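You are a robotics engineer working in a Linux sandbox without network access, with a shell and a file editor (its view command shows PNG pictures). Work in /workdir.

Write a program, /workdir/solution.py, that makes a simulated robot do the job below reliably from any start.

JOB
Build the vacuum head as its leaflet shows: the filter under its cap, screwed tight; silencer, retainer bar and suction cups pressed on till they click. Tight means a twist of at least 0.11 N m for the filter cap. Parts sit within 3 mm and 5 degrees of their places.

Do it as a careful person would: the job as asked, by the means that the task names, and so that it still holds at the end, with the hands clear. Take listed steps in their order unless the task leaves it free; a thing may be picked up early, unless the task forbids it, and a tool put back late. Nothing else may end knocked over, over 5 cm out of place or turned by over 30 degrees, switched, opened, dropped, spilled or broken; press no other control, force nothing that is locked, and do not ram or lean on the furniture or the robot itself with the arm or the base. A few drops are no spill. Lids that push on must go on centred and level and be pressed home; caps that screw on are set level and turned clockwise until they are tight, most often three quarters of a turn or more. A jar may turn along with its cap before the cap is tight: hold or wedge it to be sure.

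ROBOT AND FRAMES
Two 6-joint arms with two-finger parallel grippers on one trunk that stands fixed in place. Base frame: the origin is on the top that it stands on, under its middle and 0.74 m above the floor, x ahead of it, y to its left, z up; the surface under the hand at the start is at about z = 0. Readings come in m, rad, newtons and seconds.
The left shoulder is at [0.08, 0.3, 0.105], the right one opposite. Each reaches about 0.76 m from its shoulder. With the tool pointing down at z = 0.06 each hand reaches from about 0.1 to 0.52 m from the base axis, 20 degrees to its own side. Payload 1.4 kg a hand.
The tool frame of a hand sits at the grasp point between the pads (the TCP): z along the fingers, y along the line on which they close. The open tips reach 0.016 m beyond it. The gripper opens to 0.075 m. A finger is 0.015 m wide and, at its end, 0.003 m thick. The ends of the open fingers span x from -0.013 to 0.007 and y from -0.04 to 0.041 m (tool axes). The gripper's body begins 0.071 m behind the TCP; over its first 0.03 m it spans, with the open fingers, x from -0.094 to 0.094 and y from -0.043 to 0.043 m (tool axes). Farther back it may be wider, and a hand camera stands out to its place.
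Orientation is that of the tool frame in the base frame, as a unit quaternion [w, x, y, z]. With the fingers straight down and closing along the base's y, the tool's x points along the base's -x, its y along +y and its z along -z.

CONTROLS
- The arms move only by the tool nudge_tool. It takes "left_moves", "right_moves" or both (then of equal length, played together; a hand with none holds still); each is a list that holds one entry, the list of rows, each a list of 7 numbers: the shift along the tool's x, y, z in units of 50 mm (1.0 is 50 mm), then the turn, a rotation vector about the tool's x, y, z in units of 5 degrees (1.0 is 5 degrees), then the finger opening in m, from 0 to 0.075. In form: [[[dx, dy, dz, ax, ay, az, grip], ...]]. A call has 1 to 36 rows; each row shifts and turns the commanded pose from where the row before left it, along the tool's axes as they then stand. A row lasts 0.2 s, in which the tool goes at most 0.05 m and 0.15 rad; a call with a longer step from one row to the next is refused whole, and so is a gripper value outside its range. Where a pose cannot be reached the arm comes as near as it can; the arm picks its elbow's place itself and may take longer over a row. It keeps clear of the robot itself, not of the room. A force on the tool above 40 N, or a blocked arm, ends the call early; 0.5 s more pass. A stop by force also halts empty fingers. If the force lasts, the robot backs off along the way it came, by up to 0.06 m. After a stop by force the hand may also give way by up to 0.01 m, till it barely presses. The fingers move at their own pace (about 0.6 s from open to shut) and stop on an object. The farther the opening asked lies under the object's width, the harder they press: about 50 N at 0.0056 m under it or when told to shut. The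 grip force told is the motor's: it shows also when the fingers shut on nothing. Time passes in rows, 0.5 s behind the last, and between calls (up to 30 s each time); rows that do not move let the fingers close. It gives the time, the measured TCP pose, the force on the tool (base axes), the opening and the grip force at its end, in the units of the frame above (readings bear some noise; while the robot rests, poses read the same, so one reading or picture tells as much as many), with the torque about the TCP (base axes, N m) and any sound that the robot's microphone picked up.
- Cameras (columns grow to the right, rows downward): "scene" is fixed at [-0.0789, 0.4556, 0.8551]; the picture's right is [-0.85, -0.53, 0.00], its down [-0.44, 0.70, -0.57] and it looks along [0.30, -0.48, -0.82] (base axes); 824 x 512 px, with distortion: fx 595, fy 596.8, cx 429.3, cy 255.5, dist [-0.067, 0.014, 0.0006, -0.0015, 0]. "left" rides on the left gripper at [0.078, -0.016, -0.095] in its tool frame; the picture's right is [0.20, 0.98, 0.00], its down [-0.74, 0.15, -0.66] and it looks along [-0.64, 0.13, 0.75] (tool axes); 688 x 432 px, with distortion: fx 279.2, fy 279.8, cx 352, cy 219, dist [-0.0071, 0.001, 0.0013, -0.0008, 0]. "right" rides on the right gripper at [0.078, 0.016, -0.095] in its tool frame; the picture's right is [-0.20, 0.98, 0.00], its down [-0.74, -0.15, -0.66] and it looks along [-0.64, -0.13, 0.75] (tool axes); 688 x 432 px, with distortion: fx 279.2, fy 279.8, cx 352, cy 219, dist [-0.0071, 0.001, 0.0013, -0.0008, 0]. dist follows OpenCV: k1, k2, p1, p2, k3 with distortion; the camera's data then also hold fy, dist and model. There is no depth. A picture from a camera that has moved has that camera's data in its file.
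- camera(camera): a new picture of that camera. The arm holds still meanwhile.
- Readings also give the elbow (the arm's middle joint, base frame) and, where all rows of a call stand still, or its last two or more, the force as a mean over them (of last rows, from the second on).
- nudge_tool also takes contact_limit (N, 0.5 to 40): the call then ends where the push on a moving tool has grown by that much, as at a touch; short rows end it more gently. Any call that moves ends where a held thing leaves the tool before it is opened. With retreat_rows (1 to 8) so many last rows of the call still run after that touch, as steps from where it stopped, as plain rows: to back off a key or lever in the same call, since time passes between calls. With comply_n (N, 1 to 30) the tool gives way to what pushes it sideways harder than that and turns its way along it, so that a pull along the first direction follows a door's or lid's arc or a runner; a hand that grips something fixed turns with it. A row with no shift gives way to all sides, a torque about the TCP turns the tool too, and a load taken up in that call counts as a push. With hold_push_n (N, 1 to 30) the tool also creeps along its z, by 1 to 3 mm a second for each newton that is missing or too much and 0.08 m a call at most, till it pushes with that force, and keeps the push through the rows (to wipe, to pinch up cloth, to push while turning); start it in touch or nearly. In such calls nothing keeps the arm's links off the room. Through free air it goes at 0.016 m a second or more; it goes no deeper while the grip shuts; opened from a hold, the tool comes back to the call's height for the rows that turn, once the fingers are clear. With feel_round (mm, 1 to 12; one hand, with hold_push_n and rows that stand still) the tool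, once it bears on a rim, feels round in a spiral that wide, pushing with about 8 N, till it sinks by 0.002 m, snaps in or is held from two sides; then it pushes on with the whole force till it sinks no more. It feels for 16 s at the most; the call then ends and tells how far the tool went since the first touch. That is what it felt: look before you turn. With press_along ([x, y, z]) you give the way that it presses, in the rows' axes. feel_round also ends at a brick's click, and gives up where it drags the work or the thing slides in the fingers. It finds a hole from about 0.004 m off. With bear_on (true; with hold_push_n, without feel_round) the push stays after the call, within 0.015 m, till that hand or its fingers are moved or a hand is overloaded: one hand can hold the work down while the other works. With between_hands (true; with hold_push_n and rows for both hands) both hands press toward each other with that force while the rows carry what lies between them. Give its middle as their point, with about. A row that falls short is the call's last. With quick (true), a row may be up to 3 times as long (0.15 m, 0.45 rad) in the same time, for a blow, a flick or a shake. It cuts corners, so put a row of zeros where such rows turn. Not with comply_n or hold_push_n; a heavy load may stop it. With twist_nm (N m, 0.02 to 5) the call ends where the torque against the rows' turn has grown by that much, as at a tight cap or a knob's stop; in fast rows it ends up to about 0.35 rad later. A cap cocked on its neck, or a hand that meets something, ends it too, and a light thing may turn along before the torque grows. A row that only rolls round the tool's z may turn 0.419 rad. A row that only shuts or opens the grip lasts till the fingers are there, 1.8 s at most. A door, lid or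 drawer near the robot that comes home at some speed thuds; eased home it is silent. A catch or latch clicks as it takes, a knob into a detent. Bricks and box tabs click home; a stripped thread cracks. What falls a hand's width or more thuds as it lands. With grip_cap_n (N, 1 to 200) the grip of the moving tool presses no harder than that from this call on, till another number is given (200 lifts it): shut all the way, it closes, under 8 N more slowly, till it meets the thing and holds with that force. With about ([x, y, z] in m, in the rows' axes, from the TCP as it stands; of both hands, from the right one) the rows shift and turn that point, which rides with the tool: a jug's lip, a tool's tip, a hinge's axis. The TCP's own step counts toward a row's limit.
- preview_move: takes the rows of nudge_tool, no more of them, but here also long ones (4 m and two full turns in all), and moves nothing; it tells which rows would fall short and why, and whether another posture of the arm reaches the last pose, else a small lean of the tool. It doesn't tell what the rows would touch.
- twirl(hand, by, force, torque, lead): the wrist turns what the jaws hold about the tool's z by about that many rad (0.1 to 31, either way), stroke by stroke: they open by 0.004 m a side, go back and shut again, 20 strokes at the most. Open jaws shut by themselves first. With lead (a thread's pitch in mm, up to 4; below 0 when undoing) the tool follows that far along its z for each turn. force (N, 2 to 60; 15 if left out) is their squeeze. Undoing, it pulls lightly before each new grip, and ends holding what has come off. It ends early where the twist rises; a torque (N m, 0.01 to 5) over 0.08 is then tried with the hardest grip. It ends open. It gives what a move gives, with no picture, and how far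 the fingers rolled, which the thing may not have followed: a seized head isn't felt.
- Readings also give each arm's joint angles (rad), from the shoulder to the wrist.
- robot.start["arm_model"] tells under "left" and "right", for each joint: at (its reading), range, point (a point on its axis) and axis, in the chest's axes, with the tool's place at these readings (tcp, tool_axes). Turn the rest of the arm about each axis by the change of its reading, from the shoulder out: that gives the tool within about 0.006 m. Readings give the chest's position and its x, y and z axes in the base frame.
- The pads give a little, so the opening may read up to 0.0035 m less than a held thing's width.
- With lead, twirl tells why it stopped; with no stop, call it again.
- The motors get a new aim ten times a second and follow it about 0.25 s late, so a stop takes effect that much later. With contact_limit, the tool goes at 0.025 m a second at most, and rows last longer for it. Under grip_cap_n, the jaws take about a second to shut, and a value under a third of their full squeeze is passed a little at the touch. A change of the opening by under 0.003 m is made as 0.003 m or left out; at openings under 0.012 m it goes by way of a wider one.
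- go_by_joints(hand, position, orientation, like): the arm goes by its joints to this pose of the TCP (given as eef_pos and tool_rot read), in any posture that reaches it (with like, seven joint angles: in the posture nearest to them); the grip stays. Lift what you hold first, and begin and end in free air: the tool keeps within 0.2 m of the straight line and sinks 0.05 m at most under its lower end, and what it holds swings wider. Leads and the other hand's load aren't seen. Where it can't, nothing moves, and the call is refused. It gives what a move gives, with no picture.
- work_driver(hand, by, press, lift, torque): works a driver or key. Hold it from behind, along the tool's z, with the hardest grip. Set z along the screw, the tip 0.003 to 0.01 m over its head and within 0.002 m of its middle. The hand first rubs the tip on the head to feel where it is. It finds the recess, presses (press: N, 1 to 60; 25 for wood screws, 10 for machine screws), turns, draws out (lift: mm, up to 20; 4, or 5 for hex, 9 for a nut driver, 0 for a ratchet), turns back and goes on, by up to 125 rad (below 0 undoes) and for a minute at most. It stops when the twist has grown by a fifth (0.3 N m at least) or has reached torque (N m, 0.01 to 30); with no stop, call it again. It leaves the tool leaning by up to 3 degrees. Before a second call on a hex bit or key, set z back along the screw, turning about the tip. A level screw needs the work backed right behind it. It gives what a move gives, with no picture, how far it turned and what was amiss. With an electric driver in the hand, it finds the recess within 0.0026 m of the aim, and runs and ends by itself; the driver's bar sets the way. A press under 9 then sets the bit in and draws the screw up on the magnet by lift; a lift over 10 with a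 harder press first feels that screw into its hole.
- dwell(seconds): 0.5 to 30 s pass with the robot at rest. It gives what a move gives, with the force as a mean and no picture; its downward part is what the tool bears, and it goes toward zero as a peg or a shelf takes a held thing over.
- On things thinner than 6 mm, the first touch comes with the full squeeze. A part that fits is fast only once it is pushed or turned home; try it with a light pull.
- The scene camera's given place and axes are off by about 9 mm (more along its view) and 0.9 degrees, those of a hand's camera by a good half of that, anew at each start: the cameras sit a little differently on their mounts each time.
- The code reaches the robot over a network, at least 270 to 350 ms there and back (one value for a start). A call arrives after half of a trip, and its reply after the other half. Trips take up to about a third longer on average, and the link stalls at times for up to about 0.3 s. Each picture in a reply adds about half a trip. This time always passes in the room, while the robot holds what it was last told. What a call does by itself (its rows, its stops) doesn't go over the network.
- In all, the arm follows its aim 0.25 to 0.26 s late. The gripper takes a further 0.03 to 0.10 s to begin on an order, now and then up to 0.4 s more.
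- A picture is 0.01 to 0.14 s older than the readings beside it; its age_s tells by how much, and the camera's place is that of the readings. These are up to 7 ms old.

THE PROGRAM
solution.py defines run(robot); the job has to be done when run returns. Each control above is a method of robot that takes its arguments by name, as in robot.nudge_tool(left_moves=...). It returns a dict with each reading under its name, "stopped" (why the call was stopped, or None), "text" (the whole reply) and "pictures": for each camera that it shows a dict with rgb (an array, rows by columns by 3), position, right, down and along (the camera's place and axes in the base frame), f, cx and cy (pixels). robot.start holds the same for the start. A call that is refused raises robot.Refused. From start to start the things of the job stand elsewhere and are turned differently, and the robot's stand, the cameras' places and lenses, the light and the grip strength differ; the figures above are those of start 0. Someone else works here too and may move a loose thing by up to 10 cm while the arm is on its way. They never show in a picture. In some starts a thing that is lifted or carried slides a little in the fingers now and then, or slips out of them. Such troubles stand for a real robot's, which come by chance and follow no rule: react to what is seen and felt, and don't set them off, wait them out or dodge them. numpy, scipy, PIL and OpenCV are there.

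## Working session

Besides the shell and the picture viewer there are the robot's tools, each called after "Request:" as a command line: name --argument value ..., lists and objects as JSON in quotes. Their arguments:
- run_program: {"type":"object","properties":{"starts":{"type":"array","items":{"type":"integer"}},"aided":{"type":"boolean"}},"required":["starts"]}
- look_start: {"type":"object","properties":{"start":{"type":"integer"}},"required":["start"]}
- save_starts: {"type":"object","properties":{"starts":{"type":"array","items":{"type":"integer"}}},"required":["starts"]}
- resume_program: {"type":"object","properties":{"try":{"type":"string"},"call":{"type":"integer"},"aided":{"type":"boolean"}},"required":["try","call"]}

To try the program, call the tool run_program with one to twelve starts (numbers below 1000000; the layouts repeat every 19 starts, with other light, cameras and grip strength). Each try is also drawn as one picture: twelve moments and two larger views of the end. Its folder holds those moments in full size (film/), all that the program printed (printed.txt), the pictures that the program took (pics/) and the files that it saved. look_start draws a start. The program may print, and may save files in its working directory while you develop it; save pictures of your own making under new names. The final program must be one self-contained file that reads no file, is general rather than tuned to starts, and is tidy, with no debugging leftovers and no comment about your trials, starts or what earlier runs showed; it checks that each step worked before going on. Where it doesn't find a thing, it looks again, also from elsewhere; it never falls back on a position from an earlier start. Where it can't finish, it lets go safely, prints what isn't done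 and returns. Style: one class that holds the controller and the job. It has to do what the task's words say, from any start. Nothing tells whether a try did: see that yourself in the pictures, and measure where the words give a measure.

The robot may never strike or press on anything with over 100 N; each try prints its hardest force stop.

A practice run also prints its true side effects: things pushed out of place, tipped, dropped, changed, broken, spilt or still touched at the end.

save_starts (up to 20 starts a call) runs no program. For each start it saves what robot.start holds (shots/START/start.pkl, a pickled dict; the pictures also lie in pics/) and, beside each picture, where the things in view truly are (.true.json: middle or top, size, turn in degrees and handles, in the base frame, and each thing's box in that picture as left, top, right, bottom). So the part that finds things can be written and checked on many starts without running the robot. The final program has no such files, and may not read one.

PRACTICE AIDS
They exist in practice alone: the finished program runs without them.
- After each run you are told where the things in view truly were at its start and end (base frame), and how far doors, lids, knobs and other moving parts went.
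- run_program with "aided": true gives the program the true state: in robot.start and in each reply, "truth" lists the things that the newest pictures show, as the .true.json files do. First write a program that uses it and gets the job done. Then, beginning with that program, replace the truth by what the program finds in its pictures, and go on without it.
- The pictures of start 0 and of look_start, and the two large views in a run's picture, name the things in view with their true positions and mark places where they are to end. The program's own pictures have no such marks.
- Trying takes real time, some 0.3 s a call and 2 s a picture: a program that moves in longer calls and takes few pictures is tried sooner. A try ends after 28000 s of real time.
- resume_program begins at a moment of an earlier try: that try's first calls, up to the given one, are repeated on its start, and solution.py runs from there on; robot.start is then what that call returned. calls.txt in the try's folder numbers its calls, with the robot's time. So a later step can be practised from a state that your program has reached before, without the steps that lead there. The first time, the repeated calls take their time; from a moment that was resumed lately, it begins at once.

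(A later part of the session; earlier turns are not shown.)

Request:
run_program --starts '[2,3,4,5,6,7,8,9,10]' --aided true

```text
start 2: the program ran to its end; ended at 1347 s after 731 calls; force stops 0; side effects: none; picture: runs/029_start2/film.png
truly, at the start (base frame, m): vacuum head body middle [0.344, 0.024, 0.039], turned 167.0 degrees; cup stem middle [0.26, 0.119, 0.008], turned -3.0 degrees; cup stem middle [0.2, 0.156, 0.027], turned 12.0 degrees; cup stem middle [0.307, 0.162, 0.035], turned 63.0 degrees; cup stem middle [0.344, 0.363, 0.027], turned 179.0 degrees; air filter middle [0.288, -0.142, 0.025], turned 60.0 degrees; retainer bar middle [0.335, 0.254, 0.02], turned -90.0 degrees; suction cup middle [0.372, -0.209, 0.012], turned -24.0 degrees; suction cup middle [0.226, -0.1, 0.012], turned -180.0 degrees; suction cup middle [0.386, -0.163, 0.012], turned -78.0 degrees; suction cup middle [0.267, -0.272, 0.02], turned 161.0 degrees; filter cap middle [0.27, -0.219, 0.025], turned -151.0 degrees; silencer middle [0.348, -0.269, 0.018], turned -143.0 degrees; stem board middle [0.3, 0.254, 0.013], turned -90.0 degrees; cup board middle [0.282, -0.225, 0.01], turned -85.0 degrees; teal t-shirt middle [0.365, -0.481, 0.011], its own corners (two of the hem, then the upper outer ends) [[0.485, -0.457, 0.013], [0.483, -0.522, 0.009], [0.397, -0.551, 0.009], [0.398, -0.408, 0.011]], the middle of its top edge [0.49, -0.478, 0.008], 28% lying open
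truly, at the end (base frame, m): vacuum head body middle [0.344, 0.024, 0.039], turned 167.0 degrees; cup stem middle [0.31, 0.064, 0.076], turned 1.0 degrees; cup stem middle [0.392, 0.045, 0.076], turned 31.0 degrees; cup stem middle [0.365, 0.051, 0.076], turned 0.0 degrees; cup stem middle [0.337, 0.057, 0.076], turned -13.0 degrees; retainer bar middle [0.351, 0.054, 0.075], turned 167.0 degrees; suction cup middle [0.338, 0.058, 0.107], turned -8.0 degrees; suction cup middle [0.392, 0.046, 0.107], turned 152.0 degrees; suction cup middle [0.311, 0.064, 0.107], turned -147.0 degrees; suction cup middle [0.365, 0.051, 0.107], turned 30.0 degrees; filter cap middle [0.372, -0.014, 0.086], turned 127.0 degrees; silencer middle [0.298, 0.003, 0.077], turned -13.0 degrees; yellow t-shirt middle [0.315, 0.519, 0.011], its own corners (two of the hem, then the upper outer ends) [[0.435, 0.543, 0.013], [0.433, 0.478, 0.009], [0.347, 0.449, 0.009], [0.348, 0.592, 0.011]], the middle of its top edge [0.44, 0.522, 0.008], 27% lying open; teal t-shirt middle [0.365, -0.481, 0.011], its own corners (two of the hem, then the upper outer ends) [[0.485, -0.457, 0.013], [0.483, -0.522, 0.009], [0.397, -0.551, 0.009], [0.398, -0.408, 0.011]], the middle of its top edge [0.49, -0.478, 0.008], 28% lying open; stem board middle [0.3, 0.254, 0.013], turned -90.0 degrees; cup board middle [0.282, -0.225, 0.01], turned -85.0 degrees
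silencer: it has shifted in the fingers
The vacuum head is built.

start 3: the program ran to its end; ended at 2798 s after 1526 calls; force stops 0; side effects: none; picture: runs/029_start3/film.png
truly, at the start (base frame, m): vacuum head body middle [0.263, 0.135, 0.039], turned 173.0 degrees; cup stem middle [0.328, 0.248, 0.027], turned 167.0 degrees; cup stem middle [0.309, 0.476, 0.027], turned 147.0 degrees; cup stem middle [0.337, 0.327, 0.008], turned 115.0 degrees; cup stem middle [0.242, 0.264, 0.035], turned -29.0 degrees; air filter middle [0.209, -0.156, 0.025], turned -80.0 degrees; retainer bar middle [0.25, 0.355, 0.02], turned -89.0 degrees; suction cup middle [0.271, -0.032, 0.02], turned 28.0 degrees; suction cup middle [0.271, -0.098, 0.02], turned -3.0 degrees; suction cup middle [0.301, -0.142, 0.02], turned 125.0 degrees; suction cup middle [0.149, -0.027, 0.012], turned -75.0 degrees; filter cap middle [0.354, -0.198, 0.017], turned 26.0 degrees; silencer middle [0.346, -0.086, 0.01], turned 20.0 degrees; teal t-shirt middle [0.315, -0.381, 0.011], its own corners (two of the hem, then the upper outer ends) [[0.435, -0.357, 0.013], [0.433, -0.422, 0.009], [0.347, -0.451, 0.009], [0.348, -0.308, 0.011]], the middle of its top edge [0.44, -0.378, 0.008], 28% lying open; box leaflet middle [0.571, -0.312, 0.133], turned -90.0 degrees; stem board middle [0.215, 0.355, 0.013], turned -89.0 degrees
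truly, at the end (base frame, m): vacuum head body middle [0.262, 0.134, 0.039], turned 174.0 degrees; cup stem middle [0.307, 0.16, 0.076], turned 159.0 degrees; cup stem middle [0.251, 0.167, 0.076], turned 9.0 degrees; cup stem middle [0.223, 0.169, 0.076], turned -171.0 degrees; cup stem middle [0.279, 0.163, 0.076], turned 99.0 degrees; retainer bar middle [0.266, 0.165, 0.075], turned 174.0 degrees; suction cup middle [0.251, 0.167, 0.107], turned 112.0 degrees; suction cup middle [0.307, 0.161, 0.108], turned 171.0 degrees; suction cup middle [0.224, 0.169, 0.107], turned 129.0 degrees; suction cup middle [0.279, 0.163, 0.107], turned 114.0 degrees; filter cap middle [0.295, 0.1, 0.086], turned 60.0 degrees; silencer middle [0.219, 0.107, 0.077], turned 37.0 degrees; stem board middle [0.215, 0.355, 0.013], turned -89.0 degrees; teal t-shirt middle [0.315, -0.381, 0.011], its own corners (two of the hem, then the upper outer ends) [[0.435, -0.357, 0.013], [0.433, -0.422, 0.009], [0.347, -0.451, 0.009], [0.348, -0.308, 0.011]], the middle of its top edge [0.44, -0.378, 0.008], 28% lying open; yellow t-shirt middle [0.265, 0.619, 0.011], its own corners (two of the hem, then the upper outer ends) [[0.385, 0.643, 0.013], [0.383, 0.578, 0.009], [0.297, 0.549, 0.009], [0.298, 0.692, 0.011]], the middle of its top edge [0.39, 0.622, 0.008], 27% lying open; cup board middle [0.24, -0.12, 0.01], turned -90.0 degrees
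filter cap: it has shifted in the fingers
stem: it does not go into its place
stem: it does not go into its place
stem: it does not go into its place
stem: it does not go into its place
stem: it does not go into its place
stem: it does not go into its place
suction cup: the way is blocked
suction cup: the way is blocked
suction cup: the way is blocked
The vacuum head is built.

start 4: the program ran to its end; ended at 1310 s after 687 calls; force stops 0; side effects: none; picture: runs/029_start4/film.png
truly, at the start (base frame, m): vacuum head body middle [0.305, 0.037, 0.039], turned 135.0 degrees; cup stem middle [0.366, 0.278, 0.027], turned -96.0 degrees; cup stem middle [0.257, 0.298, 0.037], turned 90.0 degrees; cup stem middle [0.257, 0.25, 0.037], turned 90.0 degrees; cup stem middle [0.257, 0.202, 0.037], turned 90.0 degrees; air filter middle [0.356, -0.335, 0.017], turned -51.0 degrees; retainer bar middle [0.32, 0.274, 0.02], turned -90.0 degrees; suction cup middle [0.296, -0.195, 0.02], turned 96.0 degrees; suction cup middle [0.225, -0.102, 0.012], turned 32.0 degrees; suction cup middle [0.306, -0.334, 0.012], turned -98.0 degrees; suction cup middle [0.264, -0.309, 0.02], turned -92.0 degrees; filter cap middle [0.341, -0.197, 0.025], turned 160.0 degrees; silencer middle [0.305, -0.085, 0.01], turned -86.0 degrees; stem board middle [0.285, 0.274, 0.013], turned -90.0 degrees; cup board middle [0.29, -0.22, 0.01], turned -90.0 degrees; teal t-shirt middle [0.365, -0.481, 0.011], its own corners (two of the hem, then the upper outer ends) [[0.485, -0.457, 0.013], [0.483, -0.522, 0.009], [0.397, -0.551, 0.009], [0.398, -0.408, 0.011]], the middle of its top edge [0.49, -0.478, 0.008], 28% lying open
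truly, at the end (base frame, m): vacuum head body middle [0.305, 0.037, 0.039], turned 135.0 degrees; cup stem middle [0.297, 0.088, 0.076], turned -114.0 degrees; cup stem middle [0.317, 0.069, 0.076], turned 72.0 degrees; cup stem middle [0.356, 0.029, 0.076], turned 30.0 degrees; cup stem middle [0.337, 0.049, 0.076], turned 89.0 degrees; retainer bar middle [0.327, 0.059, 0.075], turned -45.0 degrees; suction cup middle [0.356, 0.029, 0.107], turned 64.0 degrees; suction cup middle [0.337, 0.049, 0.107], turned 90.0 degrees; suction cup middle [0.297, 0.088, 0.107], turned 109.0 degrees; suction cup middle [0.317, 0.069, 0.107], turned -48.0 degrees; filter cap middle [0.309, -0.01, 0.086], turned 28.0 degrees; silencer middle [0.255, 0.043, 0.077], turned 150.0 degrees; yellow t-shirt middle [0.315, 0.519, 0.011], its own corners (two of the hem, then the upper outer ends) [[0.435, 0.543, 0.013], [0.433, 0.478, 0.009], [0.347, 0.449, 0.009], [0.348, 0.592, 0.011]], the middle of its top edge [0.44, 0.522, 0.008], 27% lying open; teal t-shirt middle [0.365, -0.481, 0.011], its own corners (two of the hem, then the upper outer ends) [[0.485, -0.457, 0.013], [0.483, -0.522, 0.009], [0.397, -0.551, 0.009], [0.398, -0.408, 0.011]], the middle of its top edge [0.49, -0.478, 0.008], 28% lying open; stem board middle [0.285, 0.274, 0.013], turned -90.0 degrees; cup board middle [0.29, -0.22, 0.01], turned -90.0 degrees
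filter: it has shifted in the fingers
The vacuum head is built.

start 5: the program ran to its end; ended at 1206 s after 654 calls; force stops 0; side effects: none; picture: runs/029_start5/film.png
truly, at the start (base frame, m): vacuum head body middle [0.314, 0.12, 0.039], turned -84.0 degrees; cup stem middle [0.329, 0.478, 0.027], turned 21.0 degrees; cup stem middle [0.216, 0.241, 0.027], turned 99.0 degrees; cup stem middle [0.326, 0.24, 0.027], turned 88.0 degrees; cup stem middle [0.323, 0.389, 0.025], turned 91.0 degrees; air filter middle [0.28, -0.031, 0.025], turned -116.0 degrees; retainer bar middle [0.345, 0.364, 0.02], turned -99.0 degrees; suction cup middle [0.337, -0.002, 0.012], turned -58.0 degrees; suction cup middle [0.207, -0.006, 0.012], turned 44.0 degrees; suction cup middle [0.38, -0.049, 0.012], turned 168.0 degrees; suction cup middle [0.279, -0.147, 0.02], turned 1.0 degrees; filter cap middle [0.353, -0.253, 0.016], turned -66.0 degrees; silencer middle [0.279, -0.275, 0.01], turned 84.0 degrees; teal t-shirt middle [0.365, -0.381, 0.011], its own corners (two of the hem, then the upper outer ends) [[0.485, -0.357, 0.013], [0.483, -0.422, 0.009], [0.397, -0.451, 0.009], [0.398, -0.308, 0.011]], the middle of its top edge [0.49, -0.378, 0.008], 28% lying open; stem board middle [0.309, 0.368, 0.013], turned -97.0 degrees; box leaflet middle [0.621, -0.312, 0.133], turned -90.0 degrees
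truly, at the end (base frame, m): vacuum head body middle [0.314, 0.12, 0.039], turned -84.0 degrees; cup stem middle [0.284, 0.103, 0.076], turned -35.0 degrees; cup stem middle [0.281, 0.13, 0.076], turned 17.0 degrees; cup stem middle [0.278, 0.158, 0.076], turned 5.0 degrees; cup stem middle [0.287, 0.075, 0.076], turned 21.0 degrees; retainer bar middle [0.283, 0.116, 0.075], turned -84.0 degrees; suction cup middle [0.287, 0.075, 0.107], turned -64.0 degrees; suction cup middle [0.278, 0.158, 0.107], turned -9.0 degrees; suction cup middle [0.281, 0.13, 0.108], turned 87.0 degrees; suction cup middle [0.317, 0.114, 0.077], turned -71.0 degrees; filter cap middle [0.341, 0.159, 0.086], turned 86.0 degrees; silencer middle [0.349, 0.083, 0.077], turned 130.0 degrees; stem board middle [0.309, 0.368, 0.013], turned -97.0 degrees; teal t-shirt middle [0.365, -0.381, 0.011], its own corners (two of the hem, then the upper outer ends) [[0.485, -0.357, 0.013], [0.483, -0.422, 0.009], [0.397, -0.451, 0.009], [0.398, -0.308, 0.011]], the middle of its top edge [0.49, -0.378, 0.008], 27% lying open; yellow t-shirt middle [0.315, 0.619, 0.011], its own corners (two of the hem, then the upper outer ends) [[0.435, 0.643, 0.013], [0.433, 0.578, 0.009], [0.347, 0.549, 0.009], [0.348, 0.692, 0.011]], the middle of its top edge [0.44, 0.622, 0.008], 27% lying open; cup board middle [0.29, -0.12, 0.01], turned -90.0 degrees
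The vacuum head is built.

start 6: the program ran to its end; ended at 1136 s after 631 calls; force stops 0; side effects: none; picture: runs/029_start6/film.png
truly, at the start (base frame, m): vacuum head body middle [0.266, 0.051, 0.039], turned -16.0 degrees; cup stem middle [0.326, 0.379, 0.027], turned 101.0 degrees; cup stem middle [0.283, 0.297, 0.035], turned 16.0 degrees; cup stem middle [0.371, 0.257, 0.027], turned 165.0 degrees; air filter middle [0.346, -0.159, 0.025], turned 90.0 degrees; retainer bar middle [0.325, 0.26, 0.02], turned -90.0 degrees; suction cup middle [0.287, -0.155, 0.02], turned -168.0 degrees; suction cup middle [0.231, -0.127, 0.02], turned -105.0 degrees; suction cup middle [0.359, -0.329, 0.012], turned -4.0 degrees; suction cup middle [0.38, -0.205, 0.012], turned 59.0 degrees; filter cap middle [0.26, -0.259, 0.024], turned 90.0 degrees; silencer middle [0.322, -0.081, 0.01], turned -38.0 degrees; stem board middle [0.29, 0.26, 0.013], turned -90.0 degrees; cup board middle [0.29, -0.22, 0.01], turned -90.0 degrees; teal t-shirt middle [0.365, -0.481, 0.011], its own corners (two of the hem, then the upper outer ends) [[0.485, -0.457, 0.013], [0.483, -0.522, 0.009], [0.397, -0.551, 0.009], [0.398, -0.408, 0.011]], the middle of its top edge [0.49, -0.478, 0.008], 28% lying open; box leaflet middle [0.621, -0.412, 0.133], turned -90.0 degrees
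truly, at the end (base frame, m): vacuum head body middle [0.265, 0.051, 0.039], turned -16.0 degrees; cup stem middle [0.244, 0.025, 0.076], turned -8.0 degrees; cup stem middle [0.27, 0.017, 0.076], turned -140.0 degrees; cup stem middle [0.297, 0.009, 0.076], turned 0.0 degrees; cup stem middle [0.216, 0.032, 0.076], turned 149.0 degrees; retainer bar middle [0.257, 0.021, 0.075], turned -16.0 degrees; suction cup middle [0.216, 0.032, 0.107], turned 177.0 degrees; suction cup middle [0.244, 0.025, 0.108], turned -32.0 degrees; suction cup middle [0.297, 0.009, 0.107], turned 70.0 degrees; suction cup middle [0.27, 0.017, 0.107], turned 44.0 degrees; filter cap middle [0.239, 0.091, 0.086], turned -180.0 degrees; silencer middle [0.312, 0.07, 0.077], turned -124.0 degrees; yellow t-shirt middle [0.315, 0.519, 0.011], its own corners (two of the hem, then the upper outer ends) [[0.435, 0.543, 0.013], [0.433, 0.478, 0.009], [0.347, 0.449, 0.009], [0.348, 0.592, 0.011]], the middle of its top edge [0.44, 0.522, 0.008], 27% lying open; teal t-shirt middle [0.365, -0.481, 0.011], its own corners (two of the hem, then the upper outer ends) [[0.485, -0.457, 0.013], [0.483, -0.522, 0.009], [0.397, -0.551, 0.009], [0.398, -0.408, 0.011]], the middle of its top edge [0.49, -0.478, 0.008], 28% lying open; stem board middle [0.29, 0.26, 0.013], turned -90.0 degrees; cup board middle [0.29, -0.22, 0.01], turned -90.0 degrees
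filter cap: the way is blocked
filter cap: the way is blocked
filter cap: it has not screwed down
The vacuum head is built.

start 7: the program ran to its end; ended at 2067 s after 1118 calls; force stops 0; side effects: none; picture: runs/029_start7/film.png
truly, at the start (base frame, m): vacuum head body middle [0.266, -0.074, 0.039], turned -96.0 degrees; cup stem middle [0.365, 0.104, 0.027], turned 26.0 degrees; cup stem middle [0.21, 0.056, 0.027], turned -76.0 degrees; cup stem middle [0.28, 0.173, 0.035], turned -50.0 degrees; air filter middle [0.256, -0.201, 0.017], turned 20.0 degrees; retainer bar middle [0.314, 0.167, 0.02], turned -86.0 degrees; suction cup middle [0.302, -0.199, 0.012], turned -56.0 degrees; suction cup middle [0.372, -0.41, 0.012], turned -94.0 degrees; suction cup middle [0.314, -0.328, 0.02], turned 8.0 degrees; suction cup middle [0.257, -0.28, 0.02], turned -39.0 degrees; filter cap middle [0.395, -0.331, 0.021], turned 10.0 degrees; silencer middle [0.347, -0.262, 0.018], turned -176.0 degrees; cup board middle [0.29, -0.32, 0.01], turned -90.0 degrees; yellow t-shirt middle [0.315, 0.419, 0.011], its own corners (two of the hem, then the upper outer ends) [[0.435, 0.443, 0.013], [0.433, 0.378, 0.009], [0.347, 0.349, 0.009], [0.348, 0.492, 0.011]], the middle of its top edge [0.44, 0.422, 0.008], 27% lying open; stem board middle [0.279, 0.165, 0.013], turned -86.0 degrees; backup pack leaflet middle [0.621, 0.352, 0.133], turned -90.0 degrees
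truly, at the end (base frame, m): vacuum head body middle [0.266, -0.074, 0.039], turned -96.0 degrees; cup stem middle [0.234, -0.085, 0.076], turned -69.0 degrees; cup stem middle [0.24, -0.03, 0.076], turned -157.0 degrees; cup stem middle [0.237, -0.057, 0.076], turned 63.0 degrees; cup stem middle [0.231, -0.112, 0.076], turned -83.0 degrees; retainer bar middle [0.236, -0.071, 0.075], turned -96.0 degrees; suction cup middle [0.231, -0.112, 0.108], turned -79.0 degrees; suction cup middle [0.234, -0.085, 0.108], turned -11.0 degrees; suction cup middle [0.237, -0.057, 0.108], turned 70.0 degrees; suction cup middle [0.24, -0.03, 0.107], turned 60.0 degrees; filter cap middle [0.301, -0.042, 0.086], turned 57.0 degrees; silencer middle [0.293, -0.117, 0.077], turned 158.0 degrees; yellow t-shirt middle [0.315, 0.419, 0.011], its own corners (two of the hem, then the upper outer ends) [[0.435, 0.443, 0.013], [0.433, 0.378, 0.009], [0.347, 0.349, 0.009], [0.348, 0.492, 0.011]], the middle of its top edge [0.44, 0.422, 0.008], 27% lying open; cup board middle [0.29, -0.32, 0.01], turned -90.0 degrees; teal t-shirt middle [0.365, -0.581, 0.011], its own corners (two of the hem, then the upper outer ends) [[0.485, -0.557, 0.013], [0.483, -0.622, 0.009], [0.397, -0.651, 0.009], [0.398, -0.508, 0.011]], the middle of its top edge [0.49, -0.578, 0.008], 28% lying open; stem board middle [0.279, 0.165, 0.013], turned -86.0 degrees
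silencer: it does not go into its place
silencer: it has shifted in the fingers
silencer: it does not go into its place
stem: it does not go into its place
stem: it has slid in the fingers
suction cup: the fingers did not get hold of it
suction cup: the body is nowhere to be seen
The vacuum head is built.

start 8: the program ran to its end; ended at 2756 s after 1446 calls; force stops 0; side effects: head right tipped; picture: runs/029_start8/film.png
truly, at the start (base frame, m): vacuum head body middle [0.373, 0.018, 0.039], turned -71.0 degrees; cup stem middle [0.382, 0.366, 0.027], turned 13.0 degrees; cup stem middle [0.347, 0.169, 0.027], turned 148.0 degrees; cup stem middle [0.368, 0.214, 0.027], turned -77.0 degrees; cup stem middle [0.283, 0.183, 0.035], turned -12.0 degrees; air filter middle [0.283, -0.087, 0.009], turned 180.0 degrees; retainer bar middle [0.336, 0.264, 0.02], turned -110.0 degrees; suction cup middle [0.263, -0.28, 0.02], turned 17.0 degrees; suction cup middle [0.335, -0.337, 0.012], turned -3.0 degrees; suction cup middle [0.262, -0.244, 0.02], turned 90.0 degrees; suction cup middle [0.286, -0.337, 0.012], turned -179.0 degrees; filter cap middle [0.391, -0.232, 0.021], turned -14.0 degrees; silencer middle [0.386, -0.201, 0.01], turned 124.0 degrees; stem board middle [0.303, 0.276, 0.013], turned -110.0 degrees; cup board middle [0.29, -0.22, 0.01], turned -90.0 degrees; teal t-shirt middle [0.365, -0.481, 0.011], its own corners (two of the hem, then the upper outer ends) [[0.485, -0.457, 0.013], [0.483, -0.522, 0.009], [0.397, -0.551, 0.009], [0.398, -0.408, 0.011]], the middle of its top edge [0.49, -0.478, 0.008], 28% lying open
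truly, at the end (base frame, m): vacuum head body middle [0.373, 0.018, 0.039], turned -71.0 degrees; cup stem middle [0.382, 0.366, 0.027], turned 13.0 degrees; cup stem middle [0.347, 0.169, 0.027], turned 148.0 degrees; cup stem middle [0.368, 0.214, 0.027], turned -77.0 degrees; cup stem middle [0.283, 0.183, 0.035], turned -12.0 degrees; retainer bar middle [0.336, 0.264, 0.02], turned -110.0 degrees; suction cup middle [0.191, 0.059, 0.01], turned -109.0 degrees; suction cup middle [0.193, -0.386, 0.012], turned 14.0 degrees; suction cup middle [0.19, -0.039, 0.012], turned 55.0 degrees; suction cup middle [0.249, -0.05, 0.012], turned 60.0 degrees; filter cap middle [0.391, 0.062, 0.086], turned -56.0 degrees; silencer middle [-0.038, -0.488, 0.01], turned -120.0 degrees; yellow t-shirt middle [0.315, 0.519, 0.011], its own corners (two of the hem, then the upper outer ends) [[0.435, 0.543, 0.013], [0.433, 0.478, 0.009], [0.347, 0.449, 0.009], [0.348, 0.592, 0.011]], the middle of its top edge [0.44, 0.522, 0.008], 27% lying open; teal t-shirt middle [0.365, -0.481, 0.011], its own corners (two of the hem, then the upper outer ends) [[0.485, -0.457, 0.013], [0.483, -0.522, 0.009], [0.397, -0.551, 0.009], [0.398, -0.408, 0.011]], the middle of its top edge [0.49, -0.478, 0.008], 28% lying open; stem board middle [0.303, 0.276, 0.013], turned -110.0 degrees; cup board middle [0.268, 0.072, 0.053], turned 94.0 degrees
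filter cap: it does not go into its place
silencer: it has shifted in the fingers
silencer: it slipped out of the fingers
silencer: no hand can get at it
silencer: it is nowhere to be seen
silencer: it is no longer there
silencer: it is nowhere to be seen
silencer: it does not show in the fingers
silencer: the body is no longer there
silencer: the body is no longer there
silencer: it is no longer there
silencer: the fingers did not get hold of it
silencer: the body is nowhere to be seen
silencer: it is no longer there
silencer: the fingers did not get hold of it
Not done: silencer, stem, stem, stem, stem, retainer bar, suction cup, suction cup, suction cup, suction cup

start 9: the program ran to its end; ended at 1165 s after 650 calls; force stops 0; side effects: none; picture: runs/029_start9/film.png
truly, at the start (base frame, m): vacuum head body middle [0.353, 0.009, 0.039], turned 172.0 degrees; cup stem middle [0.354, 0.282, 0.027], turned -141.0 degrees; cup stem middle [0.303, 0.376, 0.027], turned -2.0 degrees; cup stem middle [0.357, 0.236, 0.027], turned -68.0 degrees; cup stem middle [0.335, 0.353, 0.035], turned 25.0 degrees; air filter middle [0.371, -0.107, 0.017], turned 161.0 degrees; retainer bar middle [0.314, 0.254, 0.02], turned -88.0 degrees; suction cup middle [0.293, -0.192, 0.02], turned 113.0 degrees; suction cup middle [0.31, -0.094, 0.01], turned -111.0 degrees; suction cup middle [0.259, -0.341, 0.012], turned 77.0 degrees; suction cup middle [0.403, -0.151, 0.012], turned 119.0 degrees; filter cap middle [0.387, -0.25, 0.016], turned -80.0 degrees; silencer middle [0.339, -0.336, 0.01], turned -95.0 degrees; stem board middle [0.279, 0.252, 0.013], turned -88.0 degrees; cup board middle [0.29, -0.22, 0.01], turned -90.0 degrees; teal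 t-shirt middle [0.365, -0.481, 0.011], its own corners (two of the hem, then the upper outer ends) [[0.485, -0.457, 0.013], [0.483, -0.522, 0.009], [0.397, -0.551, 0.009], [0.398, -0.408, 0.011]], the middle of its top edge [0.49, -0.478, 0.008], 28% lying open
truly, at the end (base frame, m): vacuum head body middle [0.353, 0.009, 0.039], turned 172.0 degrees; cup stem middle [0.316, 0.046, 0.076], turned -44.0 degrees; retainer bar middle [0.358, 0.04, 0.075], turned -8.0 degrees; suction cup middle [0.371, 0.037, 0.107], turned 60.0 degrees; suction cup middle [0.344, 0.042, 0.107], turned -41.0 degrees; suction cup middle [0.399, 0.034, 0.107], turned 42.0 degrees; suction cup middle [0.316, 0.046, 0.107], turned 175.0 degrees; filter cap middle [0.385, -0.027, 0.086], turned -98.0 degrees; silencer middle [0.309, -0.016, 0.077], turned -84.0 degrees; yellow t-shirt middle [0.315, 0.519, 0.011], its own corners (two of the hem, then the upper outer ends) [[0.435, 0.543, 0.013], [0.433, 0.478, 0.009], [0.347, 0.449, 0.009], [0.348, 0.592, 0.011]], the middle of its top edge [0.44, 0.522, 0.008], 27% lying open; teal t-shirt middle [0.365, -0.481, 0.011], its own corners (two of the hem, then the upper outer ends) [[0.485, -0.457, 0.013], [0.483, -0.522, 0.009], [0.397, -0.551, 0.009], [0.398, -0.408, 0.011]], the middle of its top edge [0.49, -0.478, 0.008], 28% lying open; stem board middle [0.279, 0.252, 0.013], turned -88.0 degrees; cup board middle [0.29, -0.22, 0.01], turned -90.0 degrees; box leaflet middle [0.621, -0.412, 0.133], turned -90.0 degrees; backup pack leaflet middle [0.621, 0.452, 0.133], turned -90.0 degrees
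The vacuum head is built.

start 10: the program ran to its end; ended at 1586 s after 840 calls; force stops 0; side effects: none; picture: runs/029_start10/film.png
truly, at the start (base frame, m): vacuum head body middle [0.346, 0.015, 0.039], turned -18.0 degrees; cup stem middle [0.198, 0.167, 0.027], turned -159.0 degrees; cup stem middle [0.327, 0.345, 0.02], turned 56.0 degrees; cup stem middle [0.351, 0.137, 0.008], turned -126.0 degrees; cup stem middle [0.295, 0.397, 0.008], turned -12.0 degrees; air filter middle [0.378, -0.321, 0.017], turned 113.0 degrees; retainer bar middle [0.32, 0.258, 0.02], turned -96.0 degrees; suction cup middle [0.323, -0.219, 0.02], turned 41.0 degrees; suction cup middle [0.278, -0.144, 0.02], turned -148.0 degrees; suction cup middle [0.266, -0.31, 0.02], turned -117.0 degrees; suction cup middle [0.361, -0.08, 0.012], turned -137.0 degrees; filter cap middle [0.418, -0.245, 0.017], turned -16.0 degrees; silencer middle [0.216, -0.101, 0.01], turned 82.0 degrees; stem board middle [0.285, 0.262, 0.013], turned -96.0 degrees; cup board middle [0.29, -0.22, 0.01], turned -90.0 degrees; teal t-shirt middle [0.365, -0.481, 0.011], its own corners (two of the hem, then the upper outer ends) [[0.485, -0.457, 0.013], [0.483, -0.522, 0.009], [0.397, -0.551, 0.009], [0.398, -0.408, 0.011]], the middle of its top edge [0.49, -0.478, 0.008], 28% lying open
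truly, at the end (base frame, m): vacuum head body middle [0.346, 0.015, 0.039], turned -18.0 degrees; cup stem middle [0.296, -0.001, 0.076], turned -177.0 degrees; cup stem middle [0.349, -0.019, 0.076], turned -169.0 degrees; retainer bar middle [0.336, -0.014, 0.075], turned -18.0 degrees; suction cup middle [0.296, -0.001, 0.107], turned 67.0 degrees; suction cup middle [0.322, -0.01, 0.107], turned -168.0 degrees; suction cup middle [0.349, -0.019, 0.107], turned -90.0 degrees; suction cup middle [0.376, -0.027, 0.107], turned -77.0 degrees; filter cap middle [0.321, 0.056, 0.086], turned -62.0 degrees; silencer middle [0.393, 0.032, 0.077], turned -156.0 degrees; yellow t-shirt middle [0.315, 0.519, 0.011], its own corners (two of the hem, then the upper outer ends) [[0.435, 0.543, 0.013], [0.433, 0.478, 0.009], [0.347, 0.449, 0.009], [0.348, 0.592, 0.011]], the middle of its top edge [0.44, 0.522, 0.008], 27% lying open; teal t-shirt middle [0.365, -0.481, 0.011], its own corners (two of the hem, then the upper outer ends) [[0.485, -0.457, 0.013], [0.483, -0.522, 0.009], [0.397, -0.551, 0.009], [0.398, -0.408, 0.011]], the middle of its top edge [0.49, -0.478, 0.008], 28% lying open; stem board middle [0.285, 0.262, 0.013], turned -96.0 degrees; cup board middle [0.29, -0.22, 0.01], turned -90.0 degrees; backup pack leaflet middle [0.621, 0.452, 0.133], turned -90.0 degrees; box leaflet middle [0.621, -0.412, 0.133], turned -90.0 degrees
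filter cap: it is no longer there
stem: it has shifted in the fingers
stem: it has shifted in the fingers
stem: it has shifted in the fingers
The vacuum head is built.
```

```bash
cd /workdir; grep -n '=== step' runs/029_start5/out.txt; awk '/=== step 8/,0' runs/029_start5/out.txt | cut -c1-200 | grep -v ' watch ' | head -120
```

```text
1:=== step 0 filter call 2
41:=== step 1 filter cap call 191
100:=== step 2 silencer call 283
124:=== step 3 stem call 326
147:=== step 4 stem call 384
161:=== step 5 stem call 413
176:=== step 6 stem call 442
189:=== step 7 retainer bar call 473
216:=== step 8 suction cup call 516
236:=== step 9 suction cup call 551
255:=== step 10 suction cup call 583
277:=== step 11 suction cup call 615
=== step 8 suction cup call 516
#516 t968 cpu108 mount_part suction cup
  #516 t968 cpu111 pick suction cup left T[-1  1 24] 0.0208 0.0120
    close left True w 14.7 of 20.8 N 14.6 err [-0.5  1.9 -0.8] tilt 15 h 24 q1.00/53
  #526 t991 cpu112 insert suction cup suction cup T[267 164 119]
    held 2 [True, True] d [ 1.3 -0.   0.6] ang 0.7 q0.77/64 at [-41.1 -29.5 126.2] true [-40.4 -29.9 126. ] tilt 1
    lined 2 [True, True] q0.95/62 miss [-0.3  0.  -0.1] at [-42.  -31.4 118.9] true [-41.5 -30.8 119. ] tilt 1
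    #539 t1011 cpu112 lower left 0.0070
      #540 lag [-0.   1.3 -0. ] z 126.6 F [ 0.8 -0.2  1.2] Tz 0.0 w 0.0198
      #541 lag [0.  1.2 1.1] z 124.3 F [ 0.7 -0.1  5.8] Tz 0.02 w 0.0198
  #541 t1015 cpu112 push suction cup
    #542 lag [-0.2  0.4  1.1] z 124.3 F [ 1.1 -0.3  4. ] Tz 0.03 w 0.0198
    #543 lag [ 3.7 -1.9  2.7] z 123.3 F [ 0.6 -0.5  9. ] Tz 0.0 w 0.0198
    #544 lag [ 5.3 -4.3  3.2] z 122.1 F [ 0.9 -0.7  9.8] Tz 0.02 w 0.0198
    #545 lag [ 7.6 -5.7  4.1] z 121.3 F [ 1.2 -1.1 12.3] Tz -0.01 w 0.0198
    #546 !! ['heard: snap'] None
    #546 lag [10.  -7.3  3. ] z 118.7 F [ 0.9 -0.8  8.4] Tz -0.01 w 0.0198
    #547 lag [-0.2  0.5 -2.4] z 120.8 F [ 1.3  0.3 -3.8] Tz 0.0 w 0.0198
  seat offset -0.0004 q ['q0.84/113', 'q0.82/113'] true [-41.6 -31.8 107. ] tilt 1
=== step 9 suction cup call 551
#551 t1028 cpu112 mount_part suction cup
  #551 t1028 cpu115 pick suction cup left T[-2  0 24] 0.0208 0.0120
    close left True w 14.7 of 20.8 N 14.3 err [ 0.2  0.6 -1. ] tilt 15 h 24 q1.00/50
  #561 t1053 cpu115 insert suction cup suction cup T[271 137 119]
    lined 1 [True, True] q0.86/56 miss [-0.1  0.3  0.1] at [-14.2 -31.1 119.1] true [-13.3 -30.8 119. ] tilt 1
    #571 t1069 cpu116 lower left 0.0072
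      #572 lag [0.5 0.1 1. ] z 127.6 F [ 0.3 -0.3  0.4] Tz -0.01 w 0.0198
      #573 lag [0.4 0.4 1.2] z 124.2 F [ 0.2 -0.4  3.7] Tz -0.03 w 0.0198
  #573 t1073 cpu116 push suction cup
    #574 lag [0.5 0.3 1. ] z 124.0 F [-0.5  0.2  2.5] Tz 0.0 w 0.0195
    #575 lag [ 3.6 -3.3  2.8] z 122.9 F [ 0.  -0.1  5.1] Tz -0.05 w 0.0195
    #576 lag [ 5.3 -5.7  3.9] z 122.2 F [ 1.  -0.6  9.1] Tz 0.02 w 0.0195
    #577 lag [ 8.1 -7.1  4.6] z 121.2 F [ 0.6 -1.  10.6] Tz -0.01 w 0.0195
    #578 !! ['heard: snap'] None
    #578 lag [ 8.9 -9.2  3. ] z 118.0 F [ 1.5 -1.1  7.6] Tz 0.0 w 0.0195
    #579 lag [-0.5  0.1 -2. ] z 121.1 F [-0.3 -0.9 -5.8] Tz -0.01 w 0.0195
  seat offset 0.0009 q ['q0.63/99', 'q0.63/99'] true [-13.4 -31.8 108. ] tilt 1
=== step 10 suction cup call 583
#583 t1086 cpu116 mount_part suction cup
  #583 t1086 cpu118 pick suction cup left T[-1  1 24] 0.0208 0.0120
    close left True w 14.7 of 20.8 N 14.3 err [ 0.2  0.1 -1.7] tilt 15 h 24 q0.98/53
  #593 t1108 cpu118 insert suction cup suction cup T[275 109 119]
    held 2 [True, True] d [ 1.  0. -2.] ang 1.0 q0.95/57 at [ 14.4 -31.  130. ] true [ 14.9 -30.7 130. ] tilt 0
    held 2 [True, True] d [-0.8  0.2  1.1] ang 1.0 q0.86/51 at [ 14.  -31.1 116.5] true [ 13.9 -30.6 117. ] tilt 1
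    lined 1 [True, True] q0.86/51 miss [-0.1 -0.2 -2.5] at [ 14.  -31.1 116.5] true [ 13.9 -30.6 117. ] tilt 1
    #603 t1122 cpu118 lower left 0.0046
      #604 lag [-0.5  0.3  1.1] z 124.7 F [ 0.9 -0.5  0.7] Tz 0.02 w 0.0195
  #604 t1125 cpu118 push suction cup
    #605 lag [-0.6  0.3  1. ] z 124.6 F [0.4 0.  0.1] Tz -0.03 w 0.0192
    #606 lag [ 2.6 -4.1  2. ] z 122.5 F [-0.4 -0.6  3.6] Tz 0.02 w 0.0192
    #607 lag [ 5.1 -5.7  3.2] z 121.7 F [ 1.  -1.5  7. ] Tz 0.02 w 0.0192
    #608 lag [ 7.  -7.4  3.6] z 120.2 F [ 0.8 -1.8  8.6] Tz 0.05 w 0.0192
    #609 lag [  8.6 -10.7   4.6] z 119.4 F [ 1.8 -1.8 11.9] Tz 0.01 w 0.0192
    #610 !! ['heard: snap'] None
    #610 lag [ 10.6 -12.6   3.8] z 116.9 F [ 1.5 -2.5  7.9] Tz -0.02 w 0.0192
    #611 lag [-1.  -0.4 -3. ] z 120.7 F [-1.4  1.  -8. ] Tz 0.0 w 0.0192
  #612 !! ['heard: pop'] None
  seat offset 0.0068 q ['q0.40/104', 'q0.78/107'] true [ 13.9 -30.6 114. ] tilt 3
=== step 11 suction cup call 615
#615 t1140 cpu118 mount_part suction cup
  #615 t1140 cpu120 pick suction cup left T[ 0  2 24] 0.0208 0.0120
    close left True w 14.4 of 20.8 N 14.7 err [-1.2  0.5 -1.5] tilt 15 h 24 q0.93/41
  #625 t1160 cpu120 insert suction cup suction cup T[278  81 119]
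    lined 2 [True, True] q0.71/49 miss [ 0.   0.2 -0.7] at [ 41.9 -31.  118.3] true [ 43.  -30.7 118. ] tilt 2
    #638 t1177 cpu120 lower left 0.0064
      #639 lag [ 0.4 -0.5  0.1] z 127.3 F [0.3 0.  0.3] Tz -0.01 w 0.0198
      #640 lag [ 0.1 -0.2  0.6] z 124.6 F [ 0.8 -0.3  3.2] Tz 0.01 w 0.0198
  #640 t1181 cpu120 push suction cup
    #641 lag [ 0.3 -0.2  0.4] z 124.4 F [-0.5  0.8  2.1] Tz 0.02 w 0.0198
    #642 lag [ 3.8 -4.6  2.4] z 122.8 F [-0.3 -0.2  7.2] Tz 0.0 w 0.0198
    #643 lag [ 5.9 -7.   3.1] z 121.3 F [ 0.3 -1.3  9.1] Tz 0.02 w 0.0198
    #644 lag [  7.7 -10.5   4.5] z 120.6 F [ 0.5 -0.6 11.6] Tz 0.03 w 0.0198
    #645 !! ['heard: snap'] None
    #645 lag [ 10.3 -12.4   3.7] z 117.7 F [ 0.4 -1.7 10.2] Tz 0.03 w 0.0198
    #646 lag [-0.2  0.5 -3.4] z 120.6 F [ 1.3 -1.  -4.8] Tz 0.0 w 0.0198
  seat offset 0.0000 q ['q0.85/104', 'q0.87/104'] true [ 41.9 -31.6 107. ] tilt 2
END calls 654 t 1206.1 cpu 120.802264932
```

```bash
cd /workdir && awk '/=== step 1/,0' runs/029_start8/out.txt | cut -c1-190 | grep -v ' watch ' | grep -v mount_part | head -150
```

```text
=== step 1 filter cap call 145
  #145 t265 cpu60 pick filter cap right T[0 1 3] 0.0332 0.0120
    close right True w 32.4 of 33.2 N 21.7 err [-0.2 -0.5 -1.8] tilt 180 h 3 q0.93/104
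  #153 t284 cpu61 hand_over filter cap filter cap
    held 2 ['-', '-'] d [0.4 0.5 0.9] ang 0.2 q0.89/157 at [-93.4  14.7 215.7] true [-93.5  14.2 216. ] tilt 81
    close left True w 32.4 of 33.2 N 20.7 err [ 0.7 -0.6  0.1] tilt 15 h 28 q0.87/75
  #165 t307 cpu63 insert filter cap filter cap T[387  65  93]
    held 2 [True, True] d [ 0.3 -0.   1.9] ang 0.1 q0.98/103 at [-35.5  30.8 129.9] true [-34.8  31.  129. ] tilt 0
    lined 2 [True, True] q0.99/107 miss [0.2 0.2 0.1] at [-36.2  31.1 123.6] true [-35.7  31.3 123. ] tilt 0
    #180 t332 cpu64 lower left 0.0331
      #181 lag [-0.5  0.9 -0.8] z 127.8 F [ 1.2 -0.9  0.7] Tz -0.01 w 0.0324
      #182 lag [-0.6  1.  -0. ] z 123.8 F [ 1.2 -0.8  0.4] Tz -0.06 w 0.0324
      #183 lag [-0.1  0.5 -0.3] z 118.8 F [ 1.  -0.6  0.1] Tz 0.0 w 0.0324
      #184 lag [-0.1  0.5 -0.7] z 113.7 F [ 0.7 -0.6 -0. ] Tz 0.01 w 0.0324
      #185 lag [-0.3  0.8 -0.7] z 108.9 F [ 0.8 -0.7  0.1] Tz 0.03 w 0.0324
      #186 lag [-0.7  0.9  2.1] z 107.0 F [-0.4  0.2  4.1] Tz 0.03 w 0.0324
      #187 lag [-1.2  1.   6.2] z 106.3 F [ 0.2  0.1 11.7] Tz -0.06 w 0.0324
      -> False
    lined 2 [True, True] q0.94/106 miss [ 0.6  0.1 -0.2] at [-36.5  31.2 123.3] true [-35.7  31.3 123. ] tilt 0
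    #196 t355 cpu65 lower left 0.0328
      #197 lag [-1.4  1.6 -0.7] z 128.0 F [ 0.9 -0.6  0.2] Tz 0.0 w 0.0324
      #198 lag [-1.1  1.  -0.6] z 123.4 F [ 0.9 -0.4 -0.1] Tz -0.03 w 0.0324
      #199 lag [-0.9  1.3 -0.8] z 118.5 F [-0.  -0.4 -0. ] Tz 0.0 w 0.0324
      #200 lag [-1.1  1.1 -0.6] z 114.0 F [ 0.6 -0.6  0.3] Tz -0.02 w 0.0324
      #201 lag [-1.2  1.3 -0.7] z 109.3 F [ 0.3 -0.2 -0.2] Tz -0.01 w 0.0324
      #202 lag [-1.4  1.8  1.7] z 107.0 F [ 0.4 -0.4  5.6] Tz -0.05 w 0.0324
      -> False
    lined 2 [True, True] q0.96/105 miss [0.  0.1 0.7] at [-34.8  30.9 124.2] true [-33.9  30.7 124. ] tilt 1
    #211 t376 cpu65 lower left 0.0337
      #212 lag [-1.   1.3 -0.6] z 129.0 F [ 0.6 -0.6  0.4] Tz -0.02 w 0.0324
      #213 lag [-1.2  1.5 -0.5] z 124.2 F [ 0.2 -0.3 -0.1] Tz 0.0 w 0.0324
      #214 lag [-1.5  2.  -1.3] z 118.6 F [ 1.  -0.6  0.3] Tz -0.03 w 0.0324
      #215 lag [-0.9  1.6 -1.1] z 114.0 F [ 0.7 -0.1  0.6] Tz -0.01 w 0.0324
      #216 lag [-1.5  1.4 -1.4] z 108.9 F [ 1.  -0.7  0.5] Tz 0.02 w 0.0324
      #217 lag [-1.   1.3  1.8] z 107.3 F [ 0.7 -0.8  7.5] Tz 0.02 w 0.0324
      -> False
    lined 3 [True, True] q0.98/108 miss [-0.2  0.5  1. ] at [-37.4  32.5 124.5] true [-36.4  32.6 124. ] tilt 1
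    #229 t400 cpu66 lower left 0.0340
      #230 lag [-1.7  1.6 -1.1] z 129.3 F [ 0.8 -0.3  0.2] Tz 0.0 w 0.0324
      #231 lag [-1.7  1.7 -0.9] z 124.7 F [ 0.7 -0.4  0.3] Tz 0.0 w 0.0324
      #232 lag [-1.9  1.7 -1.8] z 118.9 F [ 1.8 -0.4  0.4] Tz 0.01 w 0.0324
      #233 lag [-1.5  1.9 -1. ] z 114.9 F [ 1.2 -1.   0.3] Tz -0.02 w 0.0324
      #234 lag [-1.8  1.8 -1.4] z 109.6 F [ 1.2 -0.6  0.2] Tz -0.04 w 0.0324
      #235 lag [-1.6  2.1  1. ] z 107.1 F [ 0.6 -1.   6.5] Tz -0.03 w 0.0324
      -> False
    lined 1 [True, True] q0.97/107 miss [-0.  -0.2  0.3] at [-36.1  28.6 123.8] true [-35.4  29.1 123. ] tilt 1
    #241 t417 cpu66 lower left 0.0333
      #242 lag [-1.8  1.8 -2.5] z 127.5 F [ 0.9 -0.6 -0.1] Tz 0.01 w 0.0324
      #243 lag [-2.   2.1 -2.3] z 123.0 F [ 0.6 -0.5  0.4] Tz -0.02 w 0.0324
      #244 lag [-2.4  2.1 -1.9] z 118.6 F [ 1.2 -0.6  0.3] Tz -0.02 w 0.0324
      #245 lag [-1.8  1.7 -1.8] z 114.1 F [ 0.7 -0.6  0.2] Tz -0.02 w 0.0324
      #246 lag [-2.6  1.7 -2.6] z 108.4 F [ 1.6 -0.4  0.3] Tz 0.0 w 0.0324
      #247 lag [-2.9  1.9  0.8] z 107.1 F [ 0.6 -0.8  6.4] Tz -0.01 w 0.0324
      -> False
    SETBACK it does not go into its place
  SETBACK it does not go into its place
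  #248 t432 cpu66 insert filter cap filter cap T[387  65  95]
    lined 2 [True, True] q0.95/106 miss [ 0.1 -0.   0.2] at [-36.   31.  123.7] true [-35.7  31.3 123. ] tilt 0
    #263 t452 cpu67 lower left 0.0332
      #264 lag [-1.3  1.5 -0.9] z 128.4 F [-0.7  0.4 -0.8] Tz 0.0 w 0.0324
      #265 lag [-1.3  1.1 -0.3] z 124.2 F [-0.4 -0.   0. ] Tz -0.03 w 0.0324
      #266 lag [-1.3  1.2 -0.6] z 119.2 F [ 1.  -0.7  0.5] Tz 0.02 w 0.0324
      #267 lag [-1.5  1.3 -0.2] z 114.8 F [-1.2  0.5 -0.7] Tz -0.01 w 0.0324
      #268 lag [-1.4  1.4 -0.7] z 109.6 F [ 1.2 -0.5  0.1] Tz 0.0 w 0.0324
      #269 lag [-1.8  1.2 -0.3] z 105.3 F [-0.9  0.5 -0.2] Tz 0.03 w 0.0324
      #270 lag [-2.1  1.  -0.4] z 100.4 F [ 0.6 -0.9 -0.1] Tz 0.0 w 0.0324
  seat offset 0.0049 q ['q0.92/170', 'q0.92/170', 'q0.91/170', 'q0.47/162', 'q0.41/157', 'q0.39/155', 'q0.29/150'] true [-35.7  31.3  90. ] tilt 0
  #274 t468 cpu67 screw_on filter cap
    #276 lag [-0.4 -0.1 -0.5] z 169.5 F [-0.2  0.6  0.4] Tz 0.04 w 0.075
    #277 lag [-1.2  1.6 -1.1] z 138.2 F [ 0.2 -0.3  0.2] Tz -0.01 w 0.0455
    #279 lag [-1.1  0.1  0.2] z 138.3 F [-0.5  1.1 -0.3] Tz -0.02 w 0.0455
    #281 lag [-0.7  1.1  0.6] z 101.2 F [-0.1 -0.1  0.3] Tz 0.05 w 0.0455
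    #282 lag [-0.1  0.3 -0.1] z 100.6 F [ 0.2 -0.4  0.9] Tz 0.0 w 0.0331
    #283 lag [-1.  -0.1 -1.1] z 99.6 F [-4.1  0.4  0.4] Tz 0.03 w 0.033
    #284 lag [-0.8  0.4 -0.6] z 100.1 F [-1.8  0.4 -0.8] Tz 0.03 w 0.045
    #285 lag [-0.3  1.7 -0.6] z 99.7 F [-0.1  0.6 -0.1] Tz 0.0 w 0.045
    #286 lag [ 0.7  0.6 -0.6] z 99.6 F [ 0.2 -0.1  0.3] Tz -0.04 w 0.033
    #287 lag [-1.6 -2.  -1.4] z 98.8 F [-0.2 -3.   0.2] Tz 0.02 w 0.033
    #288 lag [-1.1  0.3 -1.3] z 98.9 F [-0.8 -0.  -0.4] Tz 0.01 w 0.045
    #289 lag [-0.2  2.1 -0.3] z 99.4 F [ 0.   0.4 -0.8] Tz -0.02 w 0.045
    #290 lag [ 1.1  0.8 -0.8] z 99.0 F [ 0.5 -0.   0.2] Tz 0.0 w 0.0329
    #291 lag [-1.6 -2.2 -1.4] z 98.3 F [-2.4 -1.7 -0.1] Tz 0.05 w 0.0328
    #292 lag [-0.5  0.8 -1.8] z 98.0 F [ 0.2 -0.8 -0.3] Tz 0.0 w 0.0448
    #293 lag [ 0.4  3.  -0.9] z 98.4 F [-0.1  1.2  0.3] Tz 0.01 w 0.0448
    #294 lag [ 2.3  2.2 -1. ] z 98.4 F [0.  0.1 0.5] Tz 0.0 w 0.0327
    #295 lag [-2.  -3.1 -1.6] z 97.7 F [-2.2 -1.7 -0.4] Tz 0.02 w 0.0324
    #296 lag [-0.1  1.  -1.1] z 98.3 F [-0.6 -0.2 -0.7] Tz 0.0 w 0.0455
    #297 lag [ 1.   4.7 -1. ] z 98.0 F [-0.3  0.5  0.2] Tz 0.01 w 0.0455
    #298 lag [ 2.8  2.7 -1.1] z 97.9 F [ 0.4 -0.1  0.8] Tz 0.05 w 0.0324
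    #299 lag [-2.1 -3.4 -1.2] z 97.8 F [-1.5 -2.5  0.7] Tz 0.03 w 0.0323
    #300 lag [ 0.   1.5 -1.7] z 97.3 F [-1.6  0.6 -0.5] Tz 0.01 w 0.0453
    #301 lag [ 1.3  4.5 -1.3] z 97.2 F [-0.3  0.7  0.3] Tz -0.01 w 0.0453
    #302 lag [ 3.3  3.3 -1.5] z 97.0 F [ 0.5 -0.5  0.5] Tz 0.04 w 0.0323
    #303 lag [-2.  -3.5 -2.1] z 96.4 F [-2.9 -1.2 -0.3] Tz 0.03 w 0.0323
    #304 lag [-0.   3.6 -2.2] z 96.4 F [-0.2 -0.8 -0.8] Tz -0.01 w 0.0453
    #305 lag [ 1.2  5.2 -1.2] z 96.9 F [-1.4  1.1 -0.2] Tz -0.01 w 0.0453
    #306 lag [ 3.4  3.7 -1.4] z 96.7 F [ 0.7 -0.4  0.2] Tz -0.01 w 0.0324
    #307 lag [-2.1 -3.7 -1.6] z 96.5 F [-2.1 -4.4  0.5] Tz 0.09 w 0.0323
    #308 lag [ 0.2  4.7 -2.6] z 95.6 F [ 0.1 -1.8 -0.6] Tz 0.01 w 0.0453
    #309 lag [ 1.4  6.2 -1.5] z 96.2 F [-1.3  0.2 -0.8] Tz 0.01 w 0.0453
    #310 lag [ 3.8  3.4 -2.1] z 95.6 F [ 1.  -0.9  0.8] Tz 0.08 w 0.0323
    #311 !! [] stopped in row 6 (left hand): the torque grew by the amount asked; the commanded pose is now the measured one
    #311 lag [0. 0. 0.] z 95.4 F [ 0.   0.2 -0.3] Tz -0.05 w 0.0323
    #312 lag [-0.1  0.2 -0.2] z 95.2 F [ 0.8 -0.8 -0.5] Tz 0.0 w 0.0453
    #313 lag [-0.1  0.4  0.8] z 98.4 F [-1.5  0.3 -0.5] Tz 0.02 w 0.0453
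    #314 lag [-0.  -0.3  0.5] z 98.1 F [ 0.2 -0.2  0.4] Tz -0.02 w 0.033
    #315 !! [] stopped in row 2 (left hand): the torque grew by the amount asked; the commanded pose is now the measured one
    #315 lag [0. 0. 0.] z 98.2 F [ 1.2  0.9 -0.2] Tz -0.05 w 0.0331
    #316 lag [0. 0. 0.] z 98.2 F [-0.9  0.8 -0.8] Tz -0.05 w 0.0451
    #317 lag [-0.4  0.8  0.5] z 98.2 F [-2.1  0.7 -1.1] Tz -0.02 w 0.0451
    #318 lag [-0.4  0.7  0.5] z 98.2 F [-0.7  1.  -0.4] Tz 0.0 w 0.0451
    #319 lag [-0.4  0.1  0.1] z 135.4 F [ 1.5 -1.   0.8] Tz 0.02 w 0.0451
  seat offset 0.0009 q ['q0.87/87', 'q0.87/87', 'q0.41/86', 'q0.37/86', 'q0.30/87', 'q0.33/85', 'q0.20/86'] true [-35.7  31.3  86. ] tilt 0
=== step 2 silencer call 320
  #320 t611 cpu69 pick silencer right T[ 0 10 23] 0.0194 0.0120
    close right True w 18.6 of 19.4 N 29.8 err [ 0.8 -0.3  0.3] tilt 75 h 23 q0.96/82
  #330 t631 cpu69 insert silencer silencer T[403 -13  77]
    held 2 [False, True] d [ 0.  -0.1 -1.9] ang 1.4 q0.76/62 at [40.2 28.6 99.2] true [40.1 27.4 99. ] tilt 0
    SETBACK it has shifted in the fingers
  SETBACK it has shifted in the fingers
  #343 t653 cpu71 hand_over silencer silencer
    #347 !! ['heard: thud'] stopped in row 16 (right hand): the held thing left the tool; the commanded pose is now the measured one
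    #347 no travel right T[262  48 142]
    #347 LOST right
    SETBACK it slipped out of the fingers
  SETBACK it slipped out of the fingers
  #348 t669 cpu74 survey
    #363 no travel left T[262  33 170]
    #396 no travel right T[262 -33 170]
    #414 t771 cpu80 find_body L20
    map 2 2 bar cup cup cup cup tem tem tem tem cer
  #414 t771 cpu105 make_room silencer
    #414 t771 cpu106 pick suction cup right T[ 0  1 24] 0.0208 0.0120
      close right True w 14.9 of 20.8 N 13.6 err [-0.3 -0.9 -0.7] tilt 0 h 24 q0.98/41
    #422 t815 cpu106 set_down suction cup
  #427 t825 cpu106 survey
    #460 no travel left T[226 428 174]
    #493 no travel right T[ 226 -428  174]
    #493 t924 cpu112 find_body L20
    map 2 2 bar cup cup cup cup tem tem tem tem cer
  #493 t924 cpu135 make_room silencer
    SETBACK no hand can get at it
  SETBACK no hand can get at it
  #493 t924 cpu135 survey
    #526 no travel left T[228 430 167]
    #559 no travel right T[ 228 -430  167]
    #559 t1046 cpu138 find_body L20
    map 2 2 bar cup cup cup cup tem tem tem tem
  SETBACK it is nowhere to be seen
  #559 t1046 cpu189 survey
```

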